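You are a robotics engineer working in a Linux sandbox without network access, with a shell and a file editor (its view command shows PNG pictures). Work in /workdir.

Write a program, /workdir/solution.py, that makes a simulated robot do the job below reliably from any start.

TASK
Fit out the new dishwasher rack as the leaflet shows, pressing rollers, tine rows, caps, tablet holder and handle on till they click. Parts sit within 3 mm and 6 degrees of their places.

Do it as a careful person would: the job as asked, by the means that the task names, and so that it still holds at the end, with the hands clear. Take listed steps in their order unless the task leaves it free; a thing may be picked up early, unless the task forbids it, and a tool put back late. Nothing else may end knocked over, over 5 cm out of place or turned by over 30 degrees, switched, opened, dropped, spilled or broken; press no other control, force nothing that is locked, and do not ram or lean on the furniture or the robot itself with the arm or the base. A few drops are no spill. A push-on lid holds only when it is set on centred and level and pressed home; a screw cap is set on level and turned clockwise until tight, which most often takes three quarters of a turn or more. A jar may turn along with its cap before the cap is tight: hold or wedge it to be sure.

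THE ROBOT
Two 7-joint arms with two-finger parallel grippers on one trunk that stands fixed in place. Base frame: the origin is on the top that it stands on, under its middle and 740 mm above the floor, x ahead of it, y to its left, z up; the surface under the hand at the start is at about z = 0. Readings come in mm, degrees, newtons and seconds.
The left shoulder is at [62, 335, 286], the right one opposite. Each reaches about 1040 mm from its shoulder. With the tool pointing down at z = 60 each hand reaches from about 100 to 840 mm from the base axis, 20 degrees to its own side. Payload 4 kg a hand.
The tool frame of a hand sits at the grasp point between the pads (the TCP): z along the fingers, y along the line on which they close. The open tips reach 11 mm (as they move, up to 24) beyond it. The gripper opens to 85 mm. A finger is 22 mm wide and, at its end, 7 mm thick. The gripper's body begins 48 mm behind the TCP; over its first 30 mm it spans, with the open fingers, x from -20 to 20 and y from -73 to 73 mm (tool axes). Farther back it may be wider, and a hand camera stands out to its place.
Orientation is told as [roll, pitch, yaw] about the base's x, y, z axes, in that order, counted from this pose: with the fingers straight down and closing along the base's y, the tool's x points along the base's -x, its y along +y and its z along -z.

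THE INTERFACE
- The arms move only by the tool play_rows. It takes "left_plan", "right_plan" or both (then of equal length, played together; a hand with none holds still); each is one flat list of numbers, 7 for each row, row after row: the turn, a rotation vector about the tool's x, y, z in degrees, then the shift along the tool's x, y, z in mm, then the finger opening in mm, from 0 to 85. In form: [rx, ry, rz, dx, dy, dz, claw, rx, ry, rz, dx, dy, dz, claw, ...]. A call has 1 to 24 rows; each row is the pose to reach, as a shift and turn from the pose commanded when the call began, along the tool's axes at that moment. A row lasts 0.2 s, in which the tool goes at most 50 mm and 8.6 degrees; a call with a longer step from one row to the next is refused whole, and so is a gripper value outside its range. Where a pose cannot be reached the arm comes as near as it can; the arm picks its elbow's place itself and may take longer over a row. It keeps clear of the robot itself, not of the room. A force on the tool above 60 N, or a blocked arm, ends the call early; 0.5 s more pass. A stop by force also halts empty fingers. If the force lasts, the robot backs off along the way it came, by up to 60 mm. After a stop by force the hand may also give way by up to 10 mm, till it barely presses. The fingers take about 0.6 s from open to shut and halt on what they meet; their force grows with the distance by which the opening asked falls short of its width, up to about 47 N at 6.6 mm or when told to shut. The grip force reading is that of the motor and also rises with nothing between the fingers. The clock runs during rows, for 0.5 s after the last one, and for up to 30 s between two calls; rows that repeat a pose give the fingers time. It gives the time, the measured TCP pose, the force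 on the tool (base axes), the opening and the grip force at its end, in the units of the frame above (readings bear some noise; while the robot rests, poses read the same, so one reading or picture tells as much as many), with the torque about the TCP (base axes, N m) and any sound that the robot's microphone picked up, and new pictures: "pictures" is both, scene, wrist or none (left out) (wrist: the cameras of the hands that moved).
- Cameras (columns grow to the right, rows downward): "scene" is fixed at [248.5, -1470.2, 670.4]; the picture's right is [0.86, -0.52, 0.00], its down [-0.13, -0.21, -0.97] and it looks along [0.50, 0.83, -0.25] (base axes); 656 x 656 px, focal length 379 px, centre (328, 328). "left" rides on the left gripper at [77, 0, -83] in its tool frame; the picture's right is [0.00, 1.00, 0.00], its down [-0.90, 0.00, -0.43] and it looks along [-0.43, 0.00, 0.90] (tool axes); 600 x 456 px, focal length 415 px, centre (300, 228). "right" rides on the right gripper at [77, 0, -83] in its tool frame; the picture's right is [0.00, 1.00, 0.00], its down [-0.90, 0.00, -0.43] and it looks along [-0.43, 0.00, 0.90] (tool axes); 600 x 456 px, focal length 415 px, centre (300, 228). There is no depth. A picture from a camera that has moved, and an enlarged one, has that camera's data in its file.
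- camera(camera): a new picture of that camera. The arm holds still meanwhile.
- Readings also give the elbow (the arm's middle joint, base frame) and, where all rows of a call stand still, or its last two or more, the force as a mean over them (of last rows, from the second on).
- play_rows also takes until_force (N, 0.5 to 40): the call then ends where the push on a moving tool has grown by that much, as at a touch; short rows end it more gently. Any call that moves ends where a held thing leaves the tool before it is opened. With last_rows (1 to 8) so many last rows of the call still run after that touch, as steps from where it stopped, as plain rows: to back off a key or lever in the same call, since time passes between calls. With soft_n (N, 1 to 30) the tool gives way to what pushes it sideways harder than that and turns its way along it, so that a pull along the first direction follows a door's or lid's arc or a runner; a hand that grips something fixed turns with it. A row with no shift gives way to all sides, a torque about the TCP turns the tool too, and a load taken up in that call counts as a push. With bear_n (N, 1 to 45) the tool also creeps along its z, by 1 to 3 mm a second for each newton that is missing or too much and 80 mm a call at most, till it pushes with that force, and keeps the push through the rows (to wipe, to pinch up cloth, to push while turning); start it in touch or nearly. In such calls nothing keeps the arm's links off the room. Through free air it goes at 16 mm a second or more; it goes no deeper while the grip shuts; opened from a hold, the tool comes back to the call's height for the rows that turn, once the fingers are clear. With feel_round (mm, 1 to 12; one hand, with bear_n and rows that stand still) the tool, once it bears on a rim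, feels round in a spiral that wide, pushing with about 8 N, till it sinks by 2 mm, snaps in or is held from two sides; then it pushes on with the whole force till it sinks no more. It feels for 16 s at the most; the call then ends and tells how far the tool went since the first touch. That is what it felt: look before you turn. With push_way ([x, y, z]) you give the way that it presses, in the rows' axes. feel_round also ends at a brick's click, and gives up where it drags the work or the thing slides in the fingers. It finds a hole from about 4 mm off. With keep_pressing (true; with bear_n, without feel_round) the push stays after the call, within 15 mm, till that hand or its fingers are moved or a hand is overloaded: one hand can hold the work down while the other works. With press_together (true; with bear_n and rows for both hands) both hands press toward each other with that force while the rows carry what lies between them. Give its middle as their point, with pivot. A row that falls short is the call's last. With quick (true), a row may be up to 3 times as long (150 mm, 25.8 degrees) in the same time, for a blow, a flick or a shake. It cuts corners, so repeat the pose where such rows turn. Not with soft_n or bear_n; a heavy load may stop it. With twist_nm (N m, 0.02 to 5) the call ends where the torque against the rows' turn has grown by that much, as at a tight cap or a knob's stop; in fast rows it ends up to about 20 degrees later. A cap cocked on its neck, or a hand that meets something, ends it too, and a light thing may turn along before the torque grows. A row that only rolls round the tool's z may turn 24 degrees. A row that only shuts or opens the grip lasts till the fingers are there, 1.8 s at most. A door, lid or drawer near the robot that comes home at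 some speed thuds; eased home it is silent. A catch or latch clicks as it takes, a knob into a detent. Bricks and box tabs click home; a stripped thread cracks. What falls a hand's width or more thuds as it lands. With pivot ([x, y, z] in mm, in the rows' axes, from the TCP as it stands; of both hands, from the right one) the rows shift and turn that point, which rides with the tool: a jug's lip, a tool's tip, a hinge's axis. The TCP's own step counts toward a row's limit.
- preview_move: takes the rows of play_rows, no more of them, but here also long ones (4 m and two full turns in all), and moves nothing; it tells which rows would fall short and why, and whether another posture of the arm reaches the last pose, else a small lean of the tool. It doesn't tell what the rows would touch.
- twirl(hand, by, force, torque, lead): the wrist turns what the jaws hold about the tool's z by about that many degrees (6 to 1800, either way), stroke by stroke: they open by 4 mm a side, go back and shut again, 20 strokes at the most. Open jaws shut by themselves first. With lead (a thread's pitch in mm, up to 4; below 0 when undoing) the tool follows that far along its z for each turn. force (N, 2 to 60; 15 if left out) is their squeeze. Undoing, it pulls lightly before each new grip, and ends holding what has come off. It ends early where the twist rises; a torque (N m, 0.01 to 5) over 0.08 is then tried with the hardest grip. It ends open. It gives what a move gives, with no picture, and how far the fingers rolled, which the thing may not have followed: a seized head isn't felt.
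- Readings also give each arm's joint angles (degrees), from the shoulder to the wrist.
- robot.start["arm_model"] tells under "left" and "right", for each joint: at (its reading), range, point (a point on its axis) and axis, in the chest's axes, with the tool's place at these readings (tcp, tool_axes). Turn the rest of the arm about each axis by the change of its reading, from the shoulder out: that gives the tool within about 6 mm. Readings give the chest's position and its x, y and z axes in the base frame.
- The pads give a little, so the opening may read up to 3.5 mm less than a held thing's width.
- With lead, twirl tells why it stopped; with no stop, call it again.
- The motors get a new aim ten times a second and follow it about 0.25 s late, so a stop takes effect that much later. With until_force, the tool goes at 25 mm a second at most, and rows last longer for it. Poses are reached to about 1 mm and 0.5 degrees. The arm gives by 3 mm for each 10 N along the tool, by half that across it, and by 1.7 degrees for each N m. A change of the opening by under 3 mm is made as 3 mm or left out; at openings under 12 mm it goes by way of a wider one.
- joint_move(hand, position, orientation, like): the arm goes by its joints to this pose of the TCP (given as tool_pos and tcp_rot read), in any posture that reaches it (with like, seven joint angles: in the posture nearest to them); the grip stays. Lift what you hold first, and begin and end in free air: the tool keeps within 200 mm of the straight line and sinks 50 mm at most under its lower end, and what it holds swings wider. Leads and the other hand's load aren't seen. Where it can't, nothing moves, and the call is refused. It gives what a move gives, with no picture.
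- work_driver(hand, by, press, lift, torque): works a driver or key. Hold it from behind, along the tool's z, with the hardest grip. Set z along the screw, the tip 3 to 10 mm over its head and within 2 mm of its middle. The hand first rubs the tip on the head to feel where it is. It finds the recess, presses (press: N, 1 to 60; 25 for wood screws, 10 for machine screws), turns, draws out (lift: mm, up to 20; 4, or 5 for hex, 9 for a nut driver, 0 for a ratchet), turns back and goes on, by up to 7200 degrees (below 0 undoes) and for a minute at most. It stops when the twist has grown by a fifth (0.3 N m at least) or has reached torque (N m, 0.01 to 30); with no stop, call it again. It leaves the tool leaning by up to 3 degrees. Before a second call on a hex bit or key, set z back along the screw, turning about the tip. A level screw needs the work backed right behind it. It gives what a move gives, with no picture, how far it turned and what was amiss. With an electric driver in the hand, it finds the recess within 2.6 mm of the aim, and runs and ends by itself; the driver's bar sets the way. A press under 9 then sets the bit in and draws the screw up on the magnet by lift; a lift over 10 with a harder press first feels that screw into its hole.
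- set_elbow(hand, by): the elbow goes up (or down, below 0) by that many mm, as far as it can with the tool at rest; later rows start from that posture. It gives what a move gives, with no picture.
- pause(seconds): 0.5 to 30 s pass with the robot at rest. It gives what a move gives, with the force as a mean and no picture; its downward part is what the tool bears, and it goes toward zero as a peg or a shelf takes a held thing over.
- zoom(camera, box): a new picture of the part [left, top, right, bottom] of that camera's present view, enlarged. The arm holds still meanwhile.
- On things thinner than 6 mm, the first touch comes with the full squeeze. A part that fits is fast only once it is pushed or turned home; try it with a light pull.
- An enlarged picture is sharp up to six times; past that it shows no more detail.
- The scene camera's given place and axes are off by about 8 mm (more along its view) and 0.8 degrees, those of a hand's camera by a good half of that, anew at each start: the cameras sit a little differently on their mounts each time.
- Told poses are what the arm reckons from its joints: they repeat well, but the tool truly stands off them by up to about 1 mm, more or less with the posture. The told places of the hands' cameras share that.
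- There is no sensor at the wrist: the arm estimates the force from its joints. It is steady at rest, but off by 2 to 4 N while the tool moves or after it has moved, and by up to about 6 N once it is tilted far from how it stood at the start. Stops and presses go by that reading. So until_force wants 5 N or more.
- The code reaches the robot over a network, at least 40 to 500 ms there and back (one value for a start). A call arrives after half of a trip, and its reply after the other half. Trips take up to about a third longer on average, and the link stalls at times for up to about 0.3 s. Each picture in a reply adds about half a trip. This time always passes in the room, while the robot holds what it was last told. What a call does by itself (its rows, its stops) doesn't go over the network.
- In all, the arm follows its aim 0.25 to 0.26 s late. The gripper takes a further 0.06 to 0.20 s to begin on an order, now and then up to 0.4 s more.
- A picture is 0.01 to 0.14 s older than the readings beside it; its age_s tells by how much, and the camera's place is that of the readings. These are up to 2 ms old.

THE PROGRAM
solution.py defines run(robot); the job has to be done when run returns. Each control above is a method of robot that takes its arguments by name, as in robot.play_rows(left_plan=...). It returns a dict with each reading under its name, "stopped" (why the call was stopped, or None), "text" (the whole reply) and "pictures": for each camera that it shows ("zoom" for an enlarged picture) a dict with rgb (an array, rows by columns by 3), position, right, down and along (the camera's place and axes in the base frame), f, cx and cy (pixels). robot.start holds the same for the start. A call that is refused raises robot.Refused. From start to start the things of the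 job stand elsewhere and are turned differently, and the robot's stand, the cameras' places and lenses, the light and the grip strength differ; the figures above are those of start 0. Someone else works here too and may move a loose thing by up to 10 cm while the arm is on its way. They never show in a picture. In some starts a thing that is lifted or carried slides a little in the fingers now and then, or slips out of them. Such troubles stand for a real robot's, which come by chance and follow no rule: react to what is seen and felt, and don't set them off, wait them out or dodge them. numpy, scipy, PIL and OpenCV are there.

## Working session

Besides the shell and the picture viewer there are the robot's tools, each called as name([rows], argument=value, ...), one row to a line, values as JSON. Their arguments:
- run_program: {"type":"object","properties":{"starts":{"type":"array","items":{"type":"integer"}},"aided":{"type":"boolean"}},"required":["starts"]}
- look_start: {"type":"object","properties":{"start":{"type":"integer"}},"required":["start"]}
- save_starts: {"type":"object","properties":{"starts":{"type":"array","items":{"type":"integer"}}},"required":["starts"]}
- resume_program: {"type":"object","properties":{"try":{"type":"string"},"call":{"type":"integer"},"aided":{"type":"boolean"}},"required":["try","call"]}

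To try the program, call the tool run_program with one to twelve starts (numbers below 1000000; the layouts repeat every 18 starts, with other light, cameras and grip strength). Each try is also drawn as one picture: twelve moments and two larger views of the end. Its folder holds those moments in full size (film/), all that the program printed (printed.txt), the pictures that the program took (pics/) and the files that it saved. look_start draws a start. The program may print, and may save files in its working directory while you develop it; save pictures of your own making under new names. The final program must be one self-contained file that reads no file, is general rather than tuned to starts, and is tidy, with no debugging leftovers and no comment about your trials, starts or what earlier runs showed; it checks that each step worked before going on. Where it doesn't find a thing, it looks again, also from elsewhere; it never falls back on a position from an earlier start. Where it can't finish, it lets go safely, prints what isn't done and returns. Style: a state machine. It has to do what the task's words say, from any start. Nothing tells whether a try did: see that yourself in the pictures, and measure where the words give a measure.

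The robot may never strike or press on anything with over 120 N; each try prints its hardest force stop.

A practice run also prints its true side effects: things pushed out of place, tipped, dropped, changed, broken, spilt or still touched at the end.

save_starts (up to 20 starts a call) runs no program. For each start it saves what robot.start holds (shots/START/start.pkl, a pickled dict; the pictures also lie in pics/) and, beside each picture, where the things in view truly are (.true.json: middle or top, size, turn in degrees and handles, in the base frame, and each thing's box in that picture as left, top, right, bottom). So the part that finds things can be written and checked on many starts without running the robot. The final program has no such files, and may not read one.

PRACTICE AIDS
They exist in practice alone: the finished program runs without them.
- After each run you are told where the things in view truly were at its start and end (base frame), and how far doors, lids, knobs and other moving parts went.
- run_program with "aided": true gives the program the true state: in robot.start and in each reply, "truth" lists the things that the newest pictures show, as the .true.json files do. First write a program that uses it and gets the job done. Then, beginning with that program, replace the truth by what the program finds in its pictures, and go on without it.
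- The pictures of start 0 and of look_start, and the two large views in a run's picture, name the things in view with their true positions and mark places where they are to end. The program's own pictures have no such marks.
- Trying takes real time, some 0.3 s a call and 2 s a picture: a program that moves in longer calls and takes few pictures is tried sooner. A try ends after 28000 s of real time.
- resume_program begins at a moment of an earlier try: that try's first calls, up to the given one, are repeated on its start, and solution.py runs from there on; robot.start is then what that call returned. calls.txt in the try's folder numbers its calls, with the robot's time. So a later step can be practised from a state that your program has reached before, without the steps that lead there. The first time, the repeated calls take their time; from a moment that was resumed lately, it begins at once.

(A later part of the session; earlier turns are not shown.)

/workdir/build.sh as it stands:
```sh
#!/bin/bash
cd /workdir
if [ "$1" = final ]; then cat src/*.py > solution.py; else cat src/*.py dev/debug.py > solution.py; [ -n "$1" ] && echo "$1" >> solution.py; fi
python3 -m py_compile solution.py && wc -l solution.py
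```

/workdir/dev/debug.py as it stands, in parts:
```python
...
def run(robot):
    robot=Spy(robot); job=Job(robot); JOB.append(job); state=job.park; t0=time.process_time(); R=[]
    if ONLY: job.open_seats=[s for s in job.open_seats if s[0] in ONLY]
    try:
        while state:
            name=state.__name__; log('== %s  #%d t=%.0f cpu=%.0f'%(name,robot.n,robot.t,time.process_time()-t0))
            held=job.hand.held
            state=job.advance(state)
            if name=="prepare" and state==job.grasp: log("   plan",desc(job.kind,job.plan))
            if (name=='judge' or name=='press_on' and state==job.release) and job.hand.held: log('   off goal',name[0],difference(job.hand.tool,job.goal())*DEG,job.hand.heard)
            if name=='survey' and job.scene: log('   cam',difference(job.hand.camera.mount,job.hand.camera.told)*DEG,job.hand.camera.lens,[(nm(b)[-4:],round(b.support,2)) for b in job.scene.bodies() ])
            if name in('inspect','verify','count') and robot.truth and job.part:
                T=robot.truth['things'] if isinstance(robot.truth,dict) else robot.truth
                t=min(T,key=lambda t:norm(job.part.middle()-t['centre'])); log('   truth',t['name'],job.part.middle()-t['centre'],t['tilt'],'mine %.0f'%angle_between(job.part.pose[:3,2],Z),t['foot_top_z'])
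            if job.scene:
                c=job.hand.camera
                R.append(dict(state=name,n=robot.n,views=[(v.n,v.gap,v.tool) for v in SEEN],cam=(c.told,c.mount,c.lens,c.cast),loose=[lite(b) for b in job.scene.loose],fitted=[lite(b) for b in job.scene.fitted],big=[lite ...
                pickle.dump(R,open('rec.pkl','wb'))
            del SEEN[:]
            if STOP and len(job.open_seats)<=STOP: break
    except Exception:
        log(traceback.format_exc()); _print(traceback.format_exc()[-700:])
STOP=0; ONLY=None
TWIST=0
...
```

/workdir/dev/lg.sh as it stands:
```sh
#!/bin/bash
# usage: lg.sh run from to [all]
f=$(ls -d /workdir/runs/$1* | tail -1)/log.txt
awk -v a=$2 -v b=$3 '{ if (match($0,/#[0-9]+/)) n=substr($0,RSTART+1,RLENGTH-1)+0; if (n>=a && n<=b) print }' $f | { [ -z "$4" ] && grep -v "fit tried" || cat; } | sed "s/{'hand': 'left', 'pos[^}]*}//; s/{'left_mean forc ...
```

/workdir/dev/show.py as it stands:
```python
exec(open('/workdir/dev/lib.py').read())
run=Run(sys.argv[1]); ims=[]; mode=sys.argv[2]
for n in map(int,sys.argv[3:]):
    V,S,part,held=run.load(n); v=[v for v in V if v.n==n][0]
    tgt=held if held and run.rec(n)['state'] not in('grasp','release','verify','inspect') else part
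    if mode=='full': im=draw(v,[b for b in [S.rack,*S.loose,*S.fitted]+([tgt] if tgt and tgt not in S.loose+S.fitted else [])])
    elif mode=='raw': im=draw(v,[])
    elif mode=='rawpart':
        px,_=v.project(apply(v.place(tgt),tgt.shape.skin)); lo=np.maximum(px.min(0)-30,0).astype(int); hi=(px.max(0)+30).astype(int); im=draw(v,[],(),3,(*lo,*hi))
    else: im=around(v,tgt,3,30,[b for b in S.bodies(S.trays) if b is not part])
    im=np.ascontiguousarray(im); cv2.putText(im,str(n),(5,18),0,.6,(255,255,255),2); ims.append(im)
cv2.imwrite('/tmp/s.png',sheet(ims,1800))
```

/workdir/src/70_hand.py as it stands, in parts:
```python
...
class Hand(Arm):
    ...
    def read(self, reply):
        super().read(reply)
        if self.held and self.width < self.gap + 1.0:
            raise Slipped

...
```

run_program(starts=[100,101,102,103,104,105,106,107,108,109,110,111], aided=false)

```text
start 100: the program ran to its end; ended at 2177 s after 1249 calls; force stops 0; side effects: none; picture: runs/036_start100/film.png
truly, at the start (base frame, mm): wire rack frame middle [501.0, 337.0, 44.0], turned 49.0 degrees; cutlery holder middle [657.0, 528.0, 35.0], turned 46.0 degrees; cutlery divider middle [715.0, 589.0, 45.0], turned 46.0 degrees; tine row middle [371.0, -10.0, 30.0], turned 45.0 degrees; tine row middle [334.0, 26.0, 30.0], turned 45.0 degrees; tine row middle [298.0, 63.0, 30.0], turned 45.0 degrees; tine row middle [261.0, 100.0, 30.0], turned 45.0 degrees; rack handle middle [198.0, 127.0, 15.0], turned 45.0 degrees; roller clip middle [759.0, 411.0, 21.0], turned 46.0 degrees; roller clip middle [797.0, 451.0, 21.0], turned 46.0 degrees; roller clip middle [836.0, 490.0, 21.0], turned 46.0 degrees; roller clip middle [921.0, 595.0, 9.0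], turned -102.0 degrees; prong cap middle [374.0, 141.0, 11.0], turned -139.0 degrees; prong cap middle [302.0, 196.0, 11.0], turned -101.0 degrees; prong cap middle [342.0, 154.0, 11.0], turned -31.0 degrees; prong cap middle [210.0, 186.0, 11.0], turned -100.0 degrees
truly, at the end (base frame, mm): wire rack frame middle [498.0, 337.0, 44.0], turned 49.0 degrees; cutlery holder middle [531.0, 432.0, 41.0], turned 49.0 degrees; cutlery divider middle [531.0, 433.0, 55.0], turned 50.0 degrees; tine row middle [417.0, 347.0, 36.0], turned -131.0 degrees; tine row middle [451.0, 319.0, 36.0], turned 49.0 degrees; tine row middle [484.0, 290.0, 36.0], turned 49.0 degrees; tine row middle [517.0, 261.0, 36.0], turned 49.0 degrees; rack handle middle [576.0, 270.0, 63.0], turned 49.0 degrees; roller clip middle [448.0, 180.0, 19.0], turned 48.0 degrees; roller clip middle [347.0, 266.0, 19.0], turned 50.0 degrees; roller clip middle [646.0, 411.0, 19.0], turned -130.0 degrees; roller clip middle [545.0, 497.0, 19.0], turned 49.0 degrees; prong cap middle [449.0, 443.0, 87.0], turned 94.0 degrees; prong cap middle [405.0, 391.0, 87.0], turned -41.0 degrees; prong cap middle [427.0, 417.0, 87.0], turned -56.0 degrees; prong cap middle [338.0, 314.0, 87.0], turned -142.0 degrees
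roller clip: it did not go on its seat
fitted a roller clip
fitted a roller clip
fitted a roller clip
fitted a roller clip
fitted a tine row
fitted a tine row
fitted a tine row
fitted a tine row
fitted a prong cap
fitted a prong cap
fitted a prong cap
fitted a prong cap
fitted a prong cap
fitted a prong cap
fitted a tablet holder
fitted a cutlery holder
fitted a cutlery divider
fitted a handle
the rack is fitted out

start 101: the program ran to its end; ended at 2383 s after 1246 calls; force stops 1, the hardest at 60 N; side effects: none; picture: runs/036_start101/film.png
truly, at the start (base frame, mm): wire rack frame middle [535.0, 329.0, 44.0], turned 142.0 degrees; cutlery holder middle [645.0, 532.0, 35.0], turned 40.0 degrees; cutlery divider middle [710.0, 585.0, 45.0], turned 40.0 degrees; tine row middle [371.0, -10.0, 30.0], turned 45.0 degrees; tine row middle [334.0, 26.0, 30.0], turned 45.0 degrees; tine row middle [298.0, 63.0, 30.0], turned 45.0 degrees; tine row middle [261.0, 100.0, 30.0], turned 45.0 degrees; rack handle middle [324.0, 297.0, 9.0], turned -25.0 degrees; roller clip middle [734.0, 404.0, 21.0], turned 40.0 degrees; roller clip middle [776.0, 439.0, 21.0], turned 40.0 degrees; roller clip middle [818.0, 474.0, 21.0], turned 40.0 degrees; roller clip middle [989.0, 564.0, 9.0], turned -176.0 degrees; prong cap middle [421.0, 131.0, 11.0], turned -81.0 degrees; prong cap middle [414.0, 110.0, 14.0], turned 45.0 degrees; prong cap middle [267.0, 235.0, 11.0], turned -91.0 degrees; prong cap middle [490.0, 71.0, 11.0], turned 142.0 degrees
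truly, at the end (base frame, mm): wire rack frame middle [545.0, 338.0, 44.0], turned 142.0 degrees; cutlery holder middle [449.0, 363.0, 41.0], turned -38.0 degrees; cutlery divider middle [449.0, 362.0, 55.0], turned -37.0 degrees; tine row middle [539.0, 256.0, 36.0], turned 142.0 degrees; tine row middle [565.0, 291.0, 36.0], turned 142.0 degrees; tine row middle [592.0, 326.0, 36.0], turned 142.0 degrees; tine row middle [619.0, 361.0, 36.0], turned 142.0 degrees; rack handle middle [607.0, 419.0, 63.0], turned 142.0 degrees; roller clip middle [704.0, 295.0, 19.0], turned 142.0 degrees; roller clip middle [623.0, 191.0, 19.0], turned 142.0 degrees; roller clip middle [463.0, 481.0, 19.0], turned -38.0 degrees; roller clip middle [383.0, 377.0, 19.0], turned 142.0 degrees; prong cap middle [522.0, 221.0, 87.0], turned -141.0 degrees; prong cap middle [576.0, 179.0, 87.0], turned -158.0 degrees; prong cap middle [549.0, 200.0, 87.0], turned 82.0 degrees; prong cap middle [442.0, 283.0, 87.0], turned 127.0 degrees
fitted a roller clip
fitted a roller clip
fitted a roller clip
fitted a roller clip
fitted a tine row
fitted a tine row
fitted a tine row
tine row: it slid in the fingers
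fitted a tine row
fitted a prong cap
fitted a prong cap
fitted a prong cap
fitted a prong cap
fitted a prong cap
fitted a prong cap
fitted a tablet holder
cutlery holder: it did not go on its seat
cutlery holder: it slid in the fingers
cutlery holder: the rack was not where it had been
fitted a cutlery holder
fitted a cutlery divider
fitted a handle
the rack is fitted out

start 102: the program ran to its end; ended at 2908 s after 1522 calls; force stops 0; side effects: none; picture: runs/036_start102/film.png
truly, at the start (base frame, mm): wire rack frame middle [530.0, 338.0, 44.0], turned 115.0 degrees; cutlery holder middle [663.0, 529.0, 35.0], turned 45.0 degrees; cutlery divider middle [722.0, 589.0, 45.0], turned 45.0 degrees; tine row middle [391.0, -19.0, 30.0], turned 47.0 degrees; tine row middle [353.0, 17.0, 30.0], turned 47.0 degrees; tine row middle [119.0, 173.0, 9.0], turned 40.0 degrees; tine row middle [319.0, 59.0, 12.0], turned -144.0 degrees; rack handle middle [245.0, 114.0, 13.0], turned 42.0 degrees; roller clip middle [764.0, 410.0, 21.0], turned 45.0 degrees; roller clip middle [802.0, 449.0, 21.0], turned 45.0 degrees; roller clip middle [841.0, 488.0, 21.0], turned 45.0 degrees; roller clip middle [901.0, 558.0, 21.0], turned 120.0 degrees; prong cap middle [483.0, 93.0, 11.0], turned -50.0 degrees; prong cap middle [415.0, 132.0, 11.0], turned 108.0 degrees; prong cap middle [373.0, 134.0, 11.0], turned 0.0 degrees; prong cap middle [308.0, 235.0, 11.0], turned 123.0 degrees
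truly, at the end (base frame, mm): wire rack frame middle [555.0, 335.0, 44.0], turned 119.0 degrees; cutlery holder middle [478.0, 396.0, 41.0], turned -61.0 degrees; cutlery divider middle [477.0, 397.0, 55.0], turned 119.0 degrees; tine row middle [594.0, 305.0, 36.0], turned 119.0 degrees; tine row middle [632.0, 327.0, 36.0], turned 119.0 degrees; tine row middle [556.0, 284.0, 36.0], turned 119.0 degrees; tine row middle [517.0, 262.0, 36.0], turned -61.0 degrees; rack handle middle [644.0, 385.0, 63.0], turned 119.0 degrees; roller clip middle [685.0, 234.0, 19.0], turned 119.0 degrees; roller clip middle [570.0, 169.0, 19.0], turned 117.0 degrees; roller clip middle [536.0, 499.0, 19.0], turned -61.0 degrees; roller clip middle [421.0, 434.0, 19.0], turned 119.0 degrees; prong cap middle [439.0, 324.0, 87.0], turned 43.0 degrees; prong cap middle [455.0, 295.0, 87.0], turned 28.0 degrees; prong cap middle [522.0, 176.0, 87.0], turned -91.0 degrees; prong cap middle [472.0, 265.0, 87.0], turned -120.0 degrees
fitted a roller clip
roller clip: it has moved
roller clip: it is not where it was seen
fitted a roller clip
fitted a roller clip
roller clip: it slid in the fingers
fitted a roller clip
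fitted a tine row
fitted a tine row
fitted a tine row
fitted a tine row
fitted a prong cap
fitted a prong cap
fitted a prong cap
fitted a prong cap
fitted a prong cap
fitted a prong cap
fitted a tablet holder
cutlery holder: it did not go on its seat
cutlery holder: the rack was not where it had been
cutlery holder: it did not go on its seat
cutlery holder: the rack was not where it had been
cutlery holder: it did not go on its seat
cutlery holder: the rack was not where it had been
fitted a cutlery holder
fitted a cutlery divider
fitted a handle
the rack is fitted out

start 103: the program ran to its end; ended at 2960 s after 1541 calls; force stops 1, the hardest at 60 N; side effects: none; picture: runs/036_start103/film.png
truly, at the start (base frame, mm): wire rack frame middle [503.0, 353.0, 44.0], turned 45.0 degrees; cutlery holder middle [652.0, 539.0, 35.0], turned 45.0 degrees; cutlery divider middle [712.0, 598.0, 45.0], turned 45.0 degrees; tine row middle [371.0, -11.0, 30.0], turned 45.0 degrees; tine row middle [334.0, 26.0, 30.0], turned 45.0 degrees; tine row middle [298.0, 63.0, 30.0], turned 45.0 degrees; tine row middle [265.0, 117.0, 12.0], turned 39.0 degrees; rack handle middle [129.0, 220.0, 9.0], turned -154.0 degrees; roller clip middle [752.0, 420.0, 21.0], turned 45.0 degrees; roller clip middle [791.0, 458.0, 21.0], turned 45.0 degrees; roller clip middle [831.0, 497.0, 21.0], turned 45.0 degrees; roller clip middle [767.0, 707.0, 21.0], turned -11.0 degrees; prong cap middle [473.0, 71.0, 11.0], turned 74.0 degrees; prong cap middle [283.0, 247.0, 11.0], turned 78.0 degrees; prong cap middle [474.0, 24.0, 7.0], turned -135.0 degrees; prong cap middle [437.0, 99.0, 11.0], turned -49.0 degrees
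truly, at the end (base frame, mm): wire rack frame middle [500.0, 347.0, 44.0], turned 46.0 degrees; cutlery holder middle [537.0, 439.0, 41.0], turned 46.0 degrees; cutlery divider middle [538.0, 440.0, 55.0], turned 46.0 degrees; tine row middle [451.0, 331.0, 36.0], turned 46.0 degrees; tine row middle [483.0, 301.0, 36.0], turned 46.0 degrees; tine row middle [514.0, 270.0, 36.0], turned 46.0 degrees; tine row middle [420.0, 362.0, 36.0], turned 46.0 degrees; rack handle middle [574.0, 275.0, 63.0], turned 46.0 degrees; roller clip middle [440.0, 193.0, 19.0], turned 46.0 degrees; roller clip middle [345.0, 285.0, 19.0], turned 45.0 degrees; roller clip middle [651.0, 411.0, 19.0], turned 46.0 degrees; roller clip middle [557.0, 503.0, 19.0], turned -134.0 degrees; prong cap middle [433.0, 431.0, 87.0], turned -29.0 degrees; prong cap middle [457.0, 455.0, 87.0], turned -60.0 degrees; prong cap middle [410.0, 406.0, 87.0], turned -29.0 degrees; tablet holder middle [607.0, 371.0, 24.0], turned -152.0 degrees
roller clip: it did not go on its seat
fitted a roller clip
fitted a roller clip
fitted a roller clip
roller clip: it slid in the fingers
fitted a roller clip
fitted a tine row
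fitted a tine row
fitted a tine row
fitted a tine row
fitted a prong cap
fitted a prong cap
fitted a prong cap
fitted a prong cap
fitted a prong cap
fitted a prong cap
fitted a tablet holder
cutlery holder: it did not go on its seat
fitted a cutlery holder
fitted a cutlery divider
handle: it has moved
handle: it has moved
handle: it has moved
handle: it has moved
fitted a handle
the rack is fitted out

start 104: the program ran to its end; ended at 2274 s after 1128 calls; force stops 0; side effects: none; picture: runs/036_start104/film.png
truly, at the start (base frame, mm): wire rack frame middle [469.0, 400.0, 44.0], turned 45.0 degrees; cutlery holder middle [663.0, 529.0, 35.0], turned 45.0 degrees; cutlery divider middle [723.0, 588.0, 45.0], turned 45.0 degrees; tine row middle [363.0, -4.0, 30.0], turned 46.0 degrees; tine row middle [325.0, 33.0, 30.0], turned 46.0 degrees; tine row middle [288.0, 69.0, 30.0], turned 46.0 degrees; tine row middle [228.0, 103.0, 12.0], turned -119.0 degrees; rack handle middle [187.0, 132.0, 15.0], turned 46.0 degrees; roller clip middle [764.0, 410.0, 21.0], turned 45.0 degrees; roller clip middle [803.0, 449.0, 21.0], turned 45.0 degrees; roller clip middle [841.0, 488.0, 21.0], turned 45.0 degrees; roller clip middle [756.0, 708.0, 21.0], turned -11.0 degrees; prong cap middle [475.0, 85.0, 11.0], turned -66.0 degrees; prong cap middle [445.0, 51.0, 11.0], turned -118.0 degrees; prong cap middle [367.0, 152.0, 14.0], turned 46.0 degrees; prong cap middle [435.0, 90.0, 11.0], turned -58.0 degrees
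truly, at the end (base frame, mm): wire rack frame middle [469.0, 398.0, 44.0], turned 45.0 degrees; cutlery holder middle [507.0, 490.0, 41.0], turned 45.0 degrees; cutlery divider middle [507.0, 491.0, 55.0], turned 45.0 degrees; tine row middle [420.0, 384.0, 36.0], turned -135.0 degrees; tine row middle [451.0, 353.0, 36.0], turned 45.0 degrees; tine row middle [482.0, 321.0, 36.0], turned 45.0 degrees; tine row middle [389.0, 415.0, 36.0], turned -135.0 degrees; rack handle middle [541.0, 325.0, 63.0], turned 45.0 degrees; roller clip middle [529.0, 554.0, 19.0], turned -136.0 degrees; roller clip middle [622.0, 460.0, 19.0], turned -136.0 degrees; prong cap middle [428.0, 507.0, 87.0], turned -28.0 degrees; prong cap middle [404.0, 483.0, 87.0], turned -59.0 degrees; prong cap middle [380.0, 459.0, 87.0], turned -27.0 degrees; tablet holder middle [576.0, 421.0, 24.0], turned -163.0 degrees; leaflet middle [273.0, 564.0, 133.0], turned 48.0 degrees; parts tray middle [757.0, 537.0, 6.0], turned 45.0 degrees
roller clip: it did not go on its seat
fitted a roller clip
fitted a roller clip
fitted a roller clip
fitted a roller clip
fitted a tine row
fitted a tine row
fitted a tine row
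fitted a tine row
fitted a prong cap
fitted a prong cap
prong cap: the fingers met something
prong cap: the fingers met something
fitted a prong cap
fitted a prong cap
fitted a prong cap
fitted a prong cap
fitted a tablet holder
fitted a cutlery holder
fitted a cutlery divider
fitted a handle
the rack is fitted out

start 105: the program ran to its end; ended at 2735 s after 1363 calls; force stops 0; side effects: none; picture: runs/036_start105/film.png
truly, at the start (base frame, mm): wire rack frame middle [465.0, 382.0, 44.0], turned 52.0 degrees; cutlery holder middle [663.0, 529.0, 35.0], turned 45.0 degrees; cutlery divider middle [722.0, 589.0, 45.0], turned 45.0 degrees; tine row middle [371.0, -10.0, 30.0], turned 45.0 degrees; tine row middle [334.0, 26.0, 30.0], turned 45.0 degrees; tine row middle [298.0, 63.0, 30.0], turned 45.0 degrees; tine row middle [261.0, 100.0, 30.0], turned 45.0 degrees; rack handle middle [118.0, 202.0, 9.0], turned 150.0 degrees; roller clip middle [764.0, 410.0, 21.0], turned 45.0 degrees; roller clip middle [802.0, 449.0, 21.0], turned 45.0 degrees; roller clip middle [841.0, 488.0, 21.0], turned 45.0 degrees; roller clip middle [842.0, 686.0, 9.0], turned -144.0 degrees; prong cap middle [373.0, 185.0, 11.0], turned -136.0 degrees; prong cap middle [422.0, 12.0, 11.0], turned -172.0 degrees; prong cap middle [351.0, 160.0, 11.0], turned -42.0 degrees; prong cap middle [408.0, 123.0, 11.0], turned -151.0 degrees
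truly, at the end (base frame, mm): wire rack frame middle [465.0, 382.0, 44.0], turned 52.0 degrees; cutlery holder middle [663.0, 529.0, 35.0], turned 45.0 degrees; cutlery divider middle [722.0, 589.0, 45.0], turned 45.0 degrees; tine row middle [371.0, -10.0, 30.0], turned 45.0 degrees; tine row middle [334.0, 26.0, 30.0], turned 45.0 degrees; tine row middle [298.0, 63.0, 30.0], turned 45.0 degrees; tine row middle [261.0, 100.0, 30.0], turned 45.0 degrees; rack handle middle [118.0, 202.0, 9.0], turned 150.0 degrees; roller clip middle [256.0, -136.0, 17.0], turned -105.0 degrees; roller clip middle [802.0, 449.0, 21.0], turned 45.0 degrees; roller clip middle [841.0, 488.0, 21.0], turned 45.0 degrees; roller clip middle [842.0, 686.0, 9.0], turned -144.0 degrees; tablet holder middle [946.0, 573.0, 14.0], turned -132.0 degrees; parts tray middle [311.0, 92.0, 6.0], turned 45.0 degrees
roller clip: it slid in the fingers
roller clip: it slid in the fingers
roller clip: it slid in the fingers
roller clip: it slid in the fingers
roller clip: it slid in the fingers
roller clip: it slid in the fingers
roller clip: it slid in the fingers
roller clip: it slid in the fingers
roller clip: it slid in the fingers
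roller clip: it slid in the fingers
roller clip: it slid in the fingers
roller clip: it slid in the fingers
roller clip: it slid in the fingers
roller clip: it slid in the fingers
roller clip: it slid in the fingers
roller clip: it slid in the fingers
roller clip: it slid in the fingers
roller clip: it slid in the fingers
roller clip: it slid in the fingers
roller clip: it slid in the fingers
roller clip: it slid in the fingers
stopping: too many setbacks
not fitted: roller clip, roller clip, roller clip, roller clip, tine row, tine row, tine row, tine row, prong cap, prong cap, prong cap, prong cap, prong cap, prong cap, tablet holder, cutlery holder, cutlery divider, handle

start 106: the program ran to its end; ended at 3141 s after 1475 calls; force stops 0; side effects: none; picture: runs/036_start106/film.png
truly, at the start (base frame, mm): wire rack frame middle [494.0, 360.0, 44.0], turned -134.0 degrees; cutlery holder middle [663.0, 529.0, 35.0], turned 45.0 degrees; cutlery divider middle [722.0, 589.0, 45.0], turned 45.0 degrees; tine row middle [371.0, -10.0, 30.0], turned 45.0 degrees; tine row middle [334.0, 26.0, 30.0], turned 45.0 degrees; tine row middle [298.0, 63.0, 30.0], turned 45.0 degrees; tine row middle [261.0, 100.0, 30.0], turned 45.0 degrees; rack handle middle [146.0, 204.0, 9.0], turned 12.0 degrees; roller clip middle [764.0, 410.0, 21.0], turned 45.0 degrees; roller clip middle [802.0, 449.0, 21.0], turned 45.0 degrees; roller clip middle [841.0, 488.0, 21.0], turned 45.0 degrees; roller clip middle [827.0, 690.0, 9.0], turned -146.0 degrees; prong cap middle [427.0, 83.0, 11.0], turned 108.0 degrees; prong cap middle [324.0, 230.0, 11.0], turned -101.0 degrees; prong cap middle [298.0, 187.0, 11.0], turned 118.0 degrees; prong cap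 middle [385.0, 208.0, 7.0], turned 128.0 degrees
truly, at the end (base frame, mm): wire rack frame middle [496.0, 359.0, 44.0], turned -134.0 degrees; cutlery holder middle [459.0, 266.0, 41.0], turned -134.0 degrees; cutlery divider middle [460.0, 265.0, 55.0], turned -134.0 degrees; tine row middle [577.0, 344.0, 36.0], turned -134.0 degrees; tine row middle [545.0, 375.0, 36.0], turned -134.0 degrees; tine row middle [513.0, 405.0, 36.0], turned -134.0 degrees; tine row middle [481.0, 436.0, 36.0], turned -134.0 degrees; rack handle middle [422.0, 430.0, 63.0], turned -134.0 degrees; roller clip middle [651.0, 421.0, 19.0], turned -134.0 degrees; roller clip middle [345.0, 294.0, 19.0], turned -135.0 degrees; roller clip middle [440.0, 202.0, 19.0], turned -134.0 degrees; prong cap middle [540.0, 251.0, 87.0], turned -104.0 degrees; prong cap middle [587.0, 300.0, 87.0], turned 136.0 degrees; tablet holder middle [389.0, 334.0, 25.0], turned -87.0 degrees; parts tray middle [311.0, 92.0, 6.0], turned 45.0 degrees; leaflet middle [277.0, 576.0, 133.0], turned 48.0 degrees
fitted a roller clip
fitted a roller clip
fitted a roller clip
roller clip: it did not go on its seat
fitted a roller clip
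fitted a tine row
fitted a tine row
fitted a tine row
tine row: it is not home
fitted a tine row
fitted a prong cap
prong cap: the fingers did not close on it
prong cap: it is not where it was seen
fitted a prong cap
fitted a prong cap
fitted a prong cap
fitted a prong cap
fitted a prong cap
fitted a tablet holder
fitted a cutlery holder
fitted a cutlery divider
fitted a handle
the rack is fitted out

start 107: the program ran to its end; ended at 2238 s after 1295 calls; force stops 0; side effects: none; picture: runs/036_start107/film.png
truly, at the start (base frame, mm): wire rack frame middle [512.0, 335.0, 44.0], turned 124.0 degrees; cutlery holder middle [630.0, 536.0, 35.0], turned 43.0 degrees; cutlery divider middle [692.0, 593.0, 45.0], turned 43.0 degrees; tine row middle [371.0, -11.0, 30.0], turned 45.0 degrees; tine row middle [334.0, 26.0, 30.0], turned 45.0 degrees; tine row middle [294.0, 46.0, 12.0], turned -136.0 degrees; tine row middle [261.0, 100.0, 30.0], turned 45.0 degrees; rack handle middle [198.0, 127.0, 15.0], turned 45.0 degrees; roller clip middle [727.0, 414.0, 21.0], turned 43.0 degrees; roller clip middle [767.0, 452.0, 21.0], turned 43.0 degrees; roller clip middle [807.0, 489.0, 21.0], turned 43.0 degrees; roller clip middle [766.0, 757.0, 9.0], turned 7.0 degrees; prong cap middle [338.0, 254.0, 7.0], turned 128.0 degrees; prong cap middle [327.0, 190.0, 11.0], turned -170.0 degrees; prong cap middle [291.0, 175.0, 11.0], turned 18.0 degrees; prong cap middle [421.0, 88.0, 11.0], turned 118.0 degrees
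truly, at the end (base frame, mm): wire rack frame middle [511.0, 338.0, 44.0], turned 125.0 degrees; cutlery holder middle [428.0, 391.0, 41.0], turned -55.0 degrees; cutlery divider middle [427.0, 391.0, 55.0], turned 124.0 degrees; tine row middle [517.0, 287.0, 36.0], turned 125.0 degrees; tine row middle [553.0, 312.0, 36.0], turned 125.0 degrees; tine row middle [480.0, 262.0, 36.0], turned -55.0 degrees; tine row middle [589.0, 337.0, 36.0], turned 125.0 degrees; rack handle middle [596.0, 396.0, 63.0], turned 125.0 degrees; roller clip middle [650.0, 249.0, 19.0], turned 124.0 degrees; roller clip middle [541.0, 174.0, 19.0], turned 124.0 degrees; roller clip middle [477.0, 499.0, 19.0], turned -56.0 degrees; roller clip middle [369.0, 424.0, 19.0], turned 124.0 degrees; prong cap middle [435.0, 261.0, 87.0], turned 20.0 degrees; prong cap middle [416.0, 289.0, 87.0], turned 125.0 degrees; prong cap middle [473.0, 205.0, 87.0], turned 34.0 degrees; prong cap middle [454.0, 233.0, 87.0], turned 34.0 degrees
fitted a roller clip
fitted a roller clip
roller clip: it slid in the fingers
fitted a roller clip
fitted a roller clip
fitted a tine row
fitted a tine row
fitted a tine row
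tine row: it slipped out
fitted a tine row
fitted a prong cap
fitted a prong cap
fitted a prong cap
fitted a prong cap
fitted a prong cap
fitted a prong cap
fitted a tablet holder
fitted a cutlery holder
fitted a cutlery divider
fitted a handle
the rack is fitted out

start 108: the program ran to its end; ended at 2707 s after 1439 calls; force stops 1, the hardest at 60 N; side effects: none; picture: runs/036_start108/film.png
truly, at the start (base frame, mm): wire rack frame middle [461.0, 394.0, 44.0], turned 46.0 degrees; cutlery holder middle [663.0, 529.0, 35.0], turned 45.0 degrees; cutlery divider middle [722.0, 589.0, 45.0], turned 45.0 degrees; tine row middle [371.0, -10.0, 30.0], turned 45.0 degrees; tine row middle [334.0, 26.0, 30.0], turned 45.0 degrees; tine row middle [298.0, 63.0, 30.0], turned 45.0 degrees; tine row middle [260.0, 126.0, 12.0], turned -124.0 degrees; rack handle middle [167.0, 130.0, 13.0], turned -143.0 degrees; roller clip middle [764.0, 410.0, 21.0], turned 45.0 degrees; roller clip middle [802.0, 449.0, 21.0], turned 45.0 degrees; roller clip middle [841.0, 488.0, 21.0], turned 45.0 degrees; roller clip middle [945.0, 568.0, 9.0], turned -127.0 degrees; prong cap middle [435.0, 118.0, 11.0], turned 173.0 degrees; prong cap middle [447.0, 68.0, 11.0], turned -172.0 degrees; prong cap middle [522.0, 96.0, 7.0], turned -4.0 degrees; prong cap middle [369.0, 192.0, 11.0], turned -58.0 degrees
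truly, at the end (base frame, mm): wire rack frame middle [461.0, 392.0, 44.0], turned 46.0 degrees; cutlery holder middle [499.0, 485.0, 41.0], turned 46.0 degrees; cutlery divider middle [499.0, 486.0, 55.0], turned 46.0 degrees; tine row middle [412.0, 377.0, 36.0], turned -134.0 degrees; tine row middle [444.0, 346.0, 36.0], turned 46.0 degrees; tine row middle [475.0, 315.0, 36.0], turned 46.0 degrees; tine row middle [381.0, 407.0, 36.0], turned -134.0 degrees; rack handle middle [535.0, 321.0, 63.0], turned -134.0 degrees; roller clip middle [401.0, 238.0, 19.0], turned 46.0 degrees; roller clip middle [306.0, 330.0, 19.0], turned -134.0 degrees; roller clip middle [612.0, 457.0, 19.0], turned -134.0 degrees; prong cap middle [300.0, 378.0, 87.0], turned -88.0 degrees; prong cap middle [323.0, 403.0, 87.0], turned 31.0 degrees; leaflet middle [282.0, 568.0, 133.0], turned 45.0 degrees; parts tray middle [312.0, 91.0, 6.0], turned 45.0 degrees
roller clip: it did not go on its seat
fitted a roller clip
fitted a roller clip
fitted a roller clip
roller clip: the fingers did not close on it
roller clip: it is not where it was seen
fitted a roller clip
fitted a tine row
fitted a tine row
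fitted a tine row
fitted a tine row
fitted a prong cap
fitted a prong cap
fitted a prong cap
fitted a prong cap
fitted a prong cap
fitted a prong cap
fitted a tablet holder
fitted a cutlery holder
fitted a cutlery divider
fitted a handle
the rack is fitted out

start 109: the program ran to its end; ended at 2802 s after 1419 calls; force stops 0; side effects: none; picture: runs/036_start109/film.png
truly, at the start (base frame, mm): wire rack frame middle [493.0, 372.0, 44.0], turned 45.0 degrees; cutlery holder middle [663.0, 529.0, 35.0], turned 45.0 degrees; cutlery divider middle [723.0, 588.0, 45.0], turned 45.0 degrees; tine row middle [371.0, -11.0, 30.0], turned 45.0 degrees; tine row middle [334.0, 26.0, 30.0], turned 45.0 degrees; tine row middle [298.0, 63.0, 30.0], turned 45.0 degrees; tine row middle [273.0, 97.0, 12.0], turned -142.0 degrees; rack handle middle [122.0, 189.0, 9.0], turned 59.0 degrees; roller clip middle [764.0, 410.0, 21.0], turned 45.0 degrees; roller clip middle [803.0, 449.0, 21.0], turned 45.0 degrees; roller clip middle [841.0, 488.0, 21.0], turned 45.0 degrees; roller clip middle [962.0, 540.0, 9.0], turned 46.0 degrees; prong cap middle [443.0, 117.0, 11.0], turned 162.0 degrees; prong cap middle [350.0, 241.0, 7.0], turned 29.0 degrees; prong cap middle [420.0, 84.0, 11.0], turned -109.0 degrees; prong cap middle [295.0, 258.0, 11.0], turned 127.0 degrees
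truly, at the end (base frame, mm): wire rack frame middle [494.0, 371.0, 44.0], turned 45.0 degrees; cutlery holder middle [531.0, 462.0, 41.0], turned 45.0 degrees; cutlery divider middle [532.0, 463.0, 55.0], turned 46.0 degrees; tine row middle [445.0, 356.0, 36.0], turned 45.0 degrees; tine row middle [476.0, 325.0, 36.0], turned 45.0 degrees; tine row middle [507.0, 294.0, 36.0], turned 45.0 degrees; tine row middle [414.0, 387.0, 36.0], turned -135.0 degrees; roller clip middle [432.0, 218.0, 19.0], turned 45.0 degrees; roller clip middle [338.0, 311.0, 19.0], turned -134.0 degrees; roller clip middle [646.0, 435.0, 19.0], turned -135.0 degrees; roller clip middle [552.0, 527.0, 19.0], turned 45.0 degrees; prong cap middle [452.0, 480.0, 87.0], turned 61.0 degrees; prong cap middle [428.0, 456.0, 87.0], turned -61.0 degrees; prong cap middle [404.0, 431.0, 87.0], turned 38.0 degrees; tablet holder middle [601.0, 395.0, 24.0], turned 176.0 degrees; leaflet middle [300.0, 556.0, 133.0], turned 35.0 degrees
fitted a roller clip
roller clip: it slid in the fingers
roller clip: it is not home
fitted a roller clip
roller clip: it has moved
roller clip: it is not where it was seen
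fitted a roller clip
fitted a roller clip
fitted a tine row
fitted a tine row
fitted a tine row
tine row: it slid in the fingers
fitted a tine row
fitted a prong cap
fitted a prong cap
fitted a prong cap
fitted a prong cap
fitted a prong cap
fitted a prong cap
fitted a tablet holder
fitted a cutlery holder
cutlery divider: it did not go on its seat
cutlery divider: it slid in the fingers
fitted a cutlery divider
fitted a handle
the rack is fitted out

start 110: the program ran to its end; ended at 2428 s after 1261 calls; force stops 0; side effects: none; picture: runs/036_start110/film.png
truly, at the start (base frame, mm): wire rack frame middle [485.0, 359.0, 44.0], turned 44.0 degrees; cutlery holder middle [663.0, 529.0, 35.0], turned 45.0 degrees; cutlery divider middle [722.0, 589.0, 45.0], turned 45.0 degrees; tine row middle [364.0, -16.0, 30.0], turned 42.0 degrees; tine row middle [329.0, 23.0, 30.0], turned 42.0 degrees; tine row middle [295.0, 62.0, 30.0], turned 42.0 degrees; tine row middle [260.0, 100.0, 30.0], turned 42.0 degrees; rack handle middle [199.0, 131.0, 15.0], turned 42.0 degrees; roller clip middle [764.0, 410.0, 21.0], turned 45.0 degrees; roller clip middle [802.0, 449.0, 21.0], turned 45.0 degrees; roller clip middle [841.0, 488.0, 21.0], turned 45.0 degrees; roller clip middle [925.0, 597.0, 9.0], turned -96.0 degrees; prong cap middle [446.0, 64.0, 14.0], turned 42.0 degrees; prong cap middle [445.0, 106.0, 11.0], turned -60.0 degrees; prong cap middle [409.0, 147.0, 11.0], turned -63.0 degrees; prong cap middle [266.0, 215.0, 11.0], turned -128.0 degrees
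truly, at the end (base frame, mm): wire rack frame middle [485.0, 357.0, 44.0], turned 45.0 degrees; cutlery holder middle [525.0, 448.0, 41.0], turned 45.0 degrees; cutlery divider middle [525.0, 450.0, 55.0], turned 46.0 degrees; tine row middle [405.0, 373.0, 36.0], turned -135.0 degrees; tine row middle [436.0, 342.0, 36.0], turned 45.0 degrees; tine row middle [467.0, 311.0, 36.0], turned 45.0 degrees; tine row middle [498.0, 280.0, 36.0], turned 45.0 degrees; rack handle middle [557.0, 284.0, 63.0], turned -135.0 degrees; roller clip middle [422.0, 204.0, 19.0], turned 44.0 degrees; roller clip middle [329.0, 298.0, 19.0], turned -134.0 degrees; roller clip middle [638.0, 418.0, 19.0], turned -135.0 degrees; roller clip middle [545.0, 512.0, 19.0], turned 45.0 degrees; prong cap middle [323.0, 346.0, 87.0], turned 72.0 degrees; prong cap middle [444.0, 466.0, 87.0], turned -15.0 degrees; prong cap middle [420.0, 442.0, 87.0], turned -83.0 degrees; prong cap middle [372.0, 394.0, 87.0], turned -15.0 degrees
fitted a roller clip
fitted a roller clip
fitted a roller clip
roller clip: it slid in the fingers
fitted a roller clip
fitted a tine row
fitted a tine row
fitted a tine row
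fitted a tine row
fitted a prong cap
fitted a prong cap
fitted a prong cap
fitted a prong cap
fitted a prong cap
fitted a prong cap
fitted a tablet holder
fitted a cutlery holder
fitted a cutlery divider
fitted a handle
the rack is fitted out

start 111: the program ran to its end; ended at 2317 s after 1276 calls; force stops 0; side effects: none; picture: runs/036_start111/film.png
truly, at the start (base frame, mm): wire rack frame middle [463.0, 385.0, 44.0], turned 45.0 degrees; cutlery holder middle [663.0, 529.0, 35.0], turned 45.0 degrees; cutlery divider middle [723.0, 588.0, 45.0], turned 45.0 degrees; tine row middle [371.0, -11.0, 30.0], turned 45.0 degrees; tine row middle [334.0, 26.0, 30.0], turned 45.0 degrees; tine row middle [298.0, 63.0, 30.0], turned 45.0 degrees; tine row middle [261.0, 100.0, 30.0], turned 45.0 degrees; rack handle middle [198.0, 168.0, 13.0], turned 55.0 degrees; roller clip middle [764.0, 410.0, 21.0], turned 45.0 degrees; roller clip middle [803.0, 449.0, 21.0], turned 45.0 degrees; roller clip middle [841.0, 488.0, 21.0], turned 45.0 degrees; roller clip middle [800.0, 708.0, 9.0], turned -143.0 degrees; prong cap middle [451.0, 62.0, 11.0], turned -125.0 degrees; prong cap middle [445.0, 117.0, 11.0], turned -137.0 degrees; prong cap middle [342.0, 190.0, 11.0], turned 80.0 degrees; prong cap middle [281.0, 202.0, 11.0], turned 72.0 degrees
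truly, at the end (base frame, mm): wire rack frame middle [462.0, 382.0, 44.0], turned 46.0 degrees; cutlery holder middle [500.0, 475.0, 41.0], turned 45.0 degrees; cutlery divider middle [500.0, 476.0, 55.0], turned 46.0 degrees; tine row middle [382.0, 398.0, 36.0], turned -134.0 degrees; tine row middle [414.0, 367.0, 36.0], turned 46.0 degrees; tine row middle [445.0, 336.0, 36.0], turned 46.0 degrees; tine row middle [476.0, 305.0, 36.0], turned 46.0 degrees; rack handle middle [536.0, 310.0, 63.0], turned -134.0 degrees; roller clip middle [401.0, 229.0, 19.0], turned 45.0 degrees; roller clip middle [307.0, 322.0, 19.0], turned -135.0 degrees; roller clip middle [614.0, 446.0, 19.0], turned -133.0 degrees; roller clip middle [520.0, 539.0, 19.0], turned 46.0 degrees; prong cap middle [420.0, 491.0, 87.0], turned 105.0 degrees; prong cap middle [396.0, 467.0, 87.0], turned -28.0 degrees; prong cap middle [373.0, 442.0, 87.0], turned -59.0 degrees; tablet holder middle [570.0, 406.0, 24.0], turned -119.0 degrees
fitted a roller clip
fitted a roller clip
roller clip: it slid in the fingers
fitted a roller clip
fitted a roller clip
fitted a tine row
fitted a tine row
fitted a tine row
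fitted a tine row
fitted a prong cap
fitted a prong cap
fitted a prong cap
fitted a prong cap
fitted a prong cap
fitted a prong cap
fitted a tablet holder
fitted a cutlery holder
fitted a cutlery divider
fitted a handle
the rack is fitted out
```

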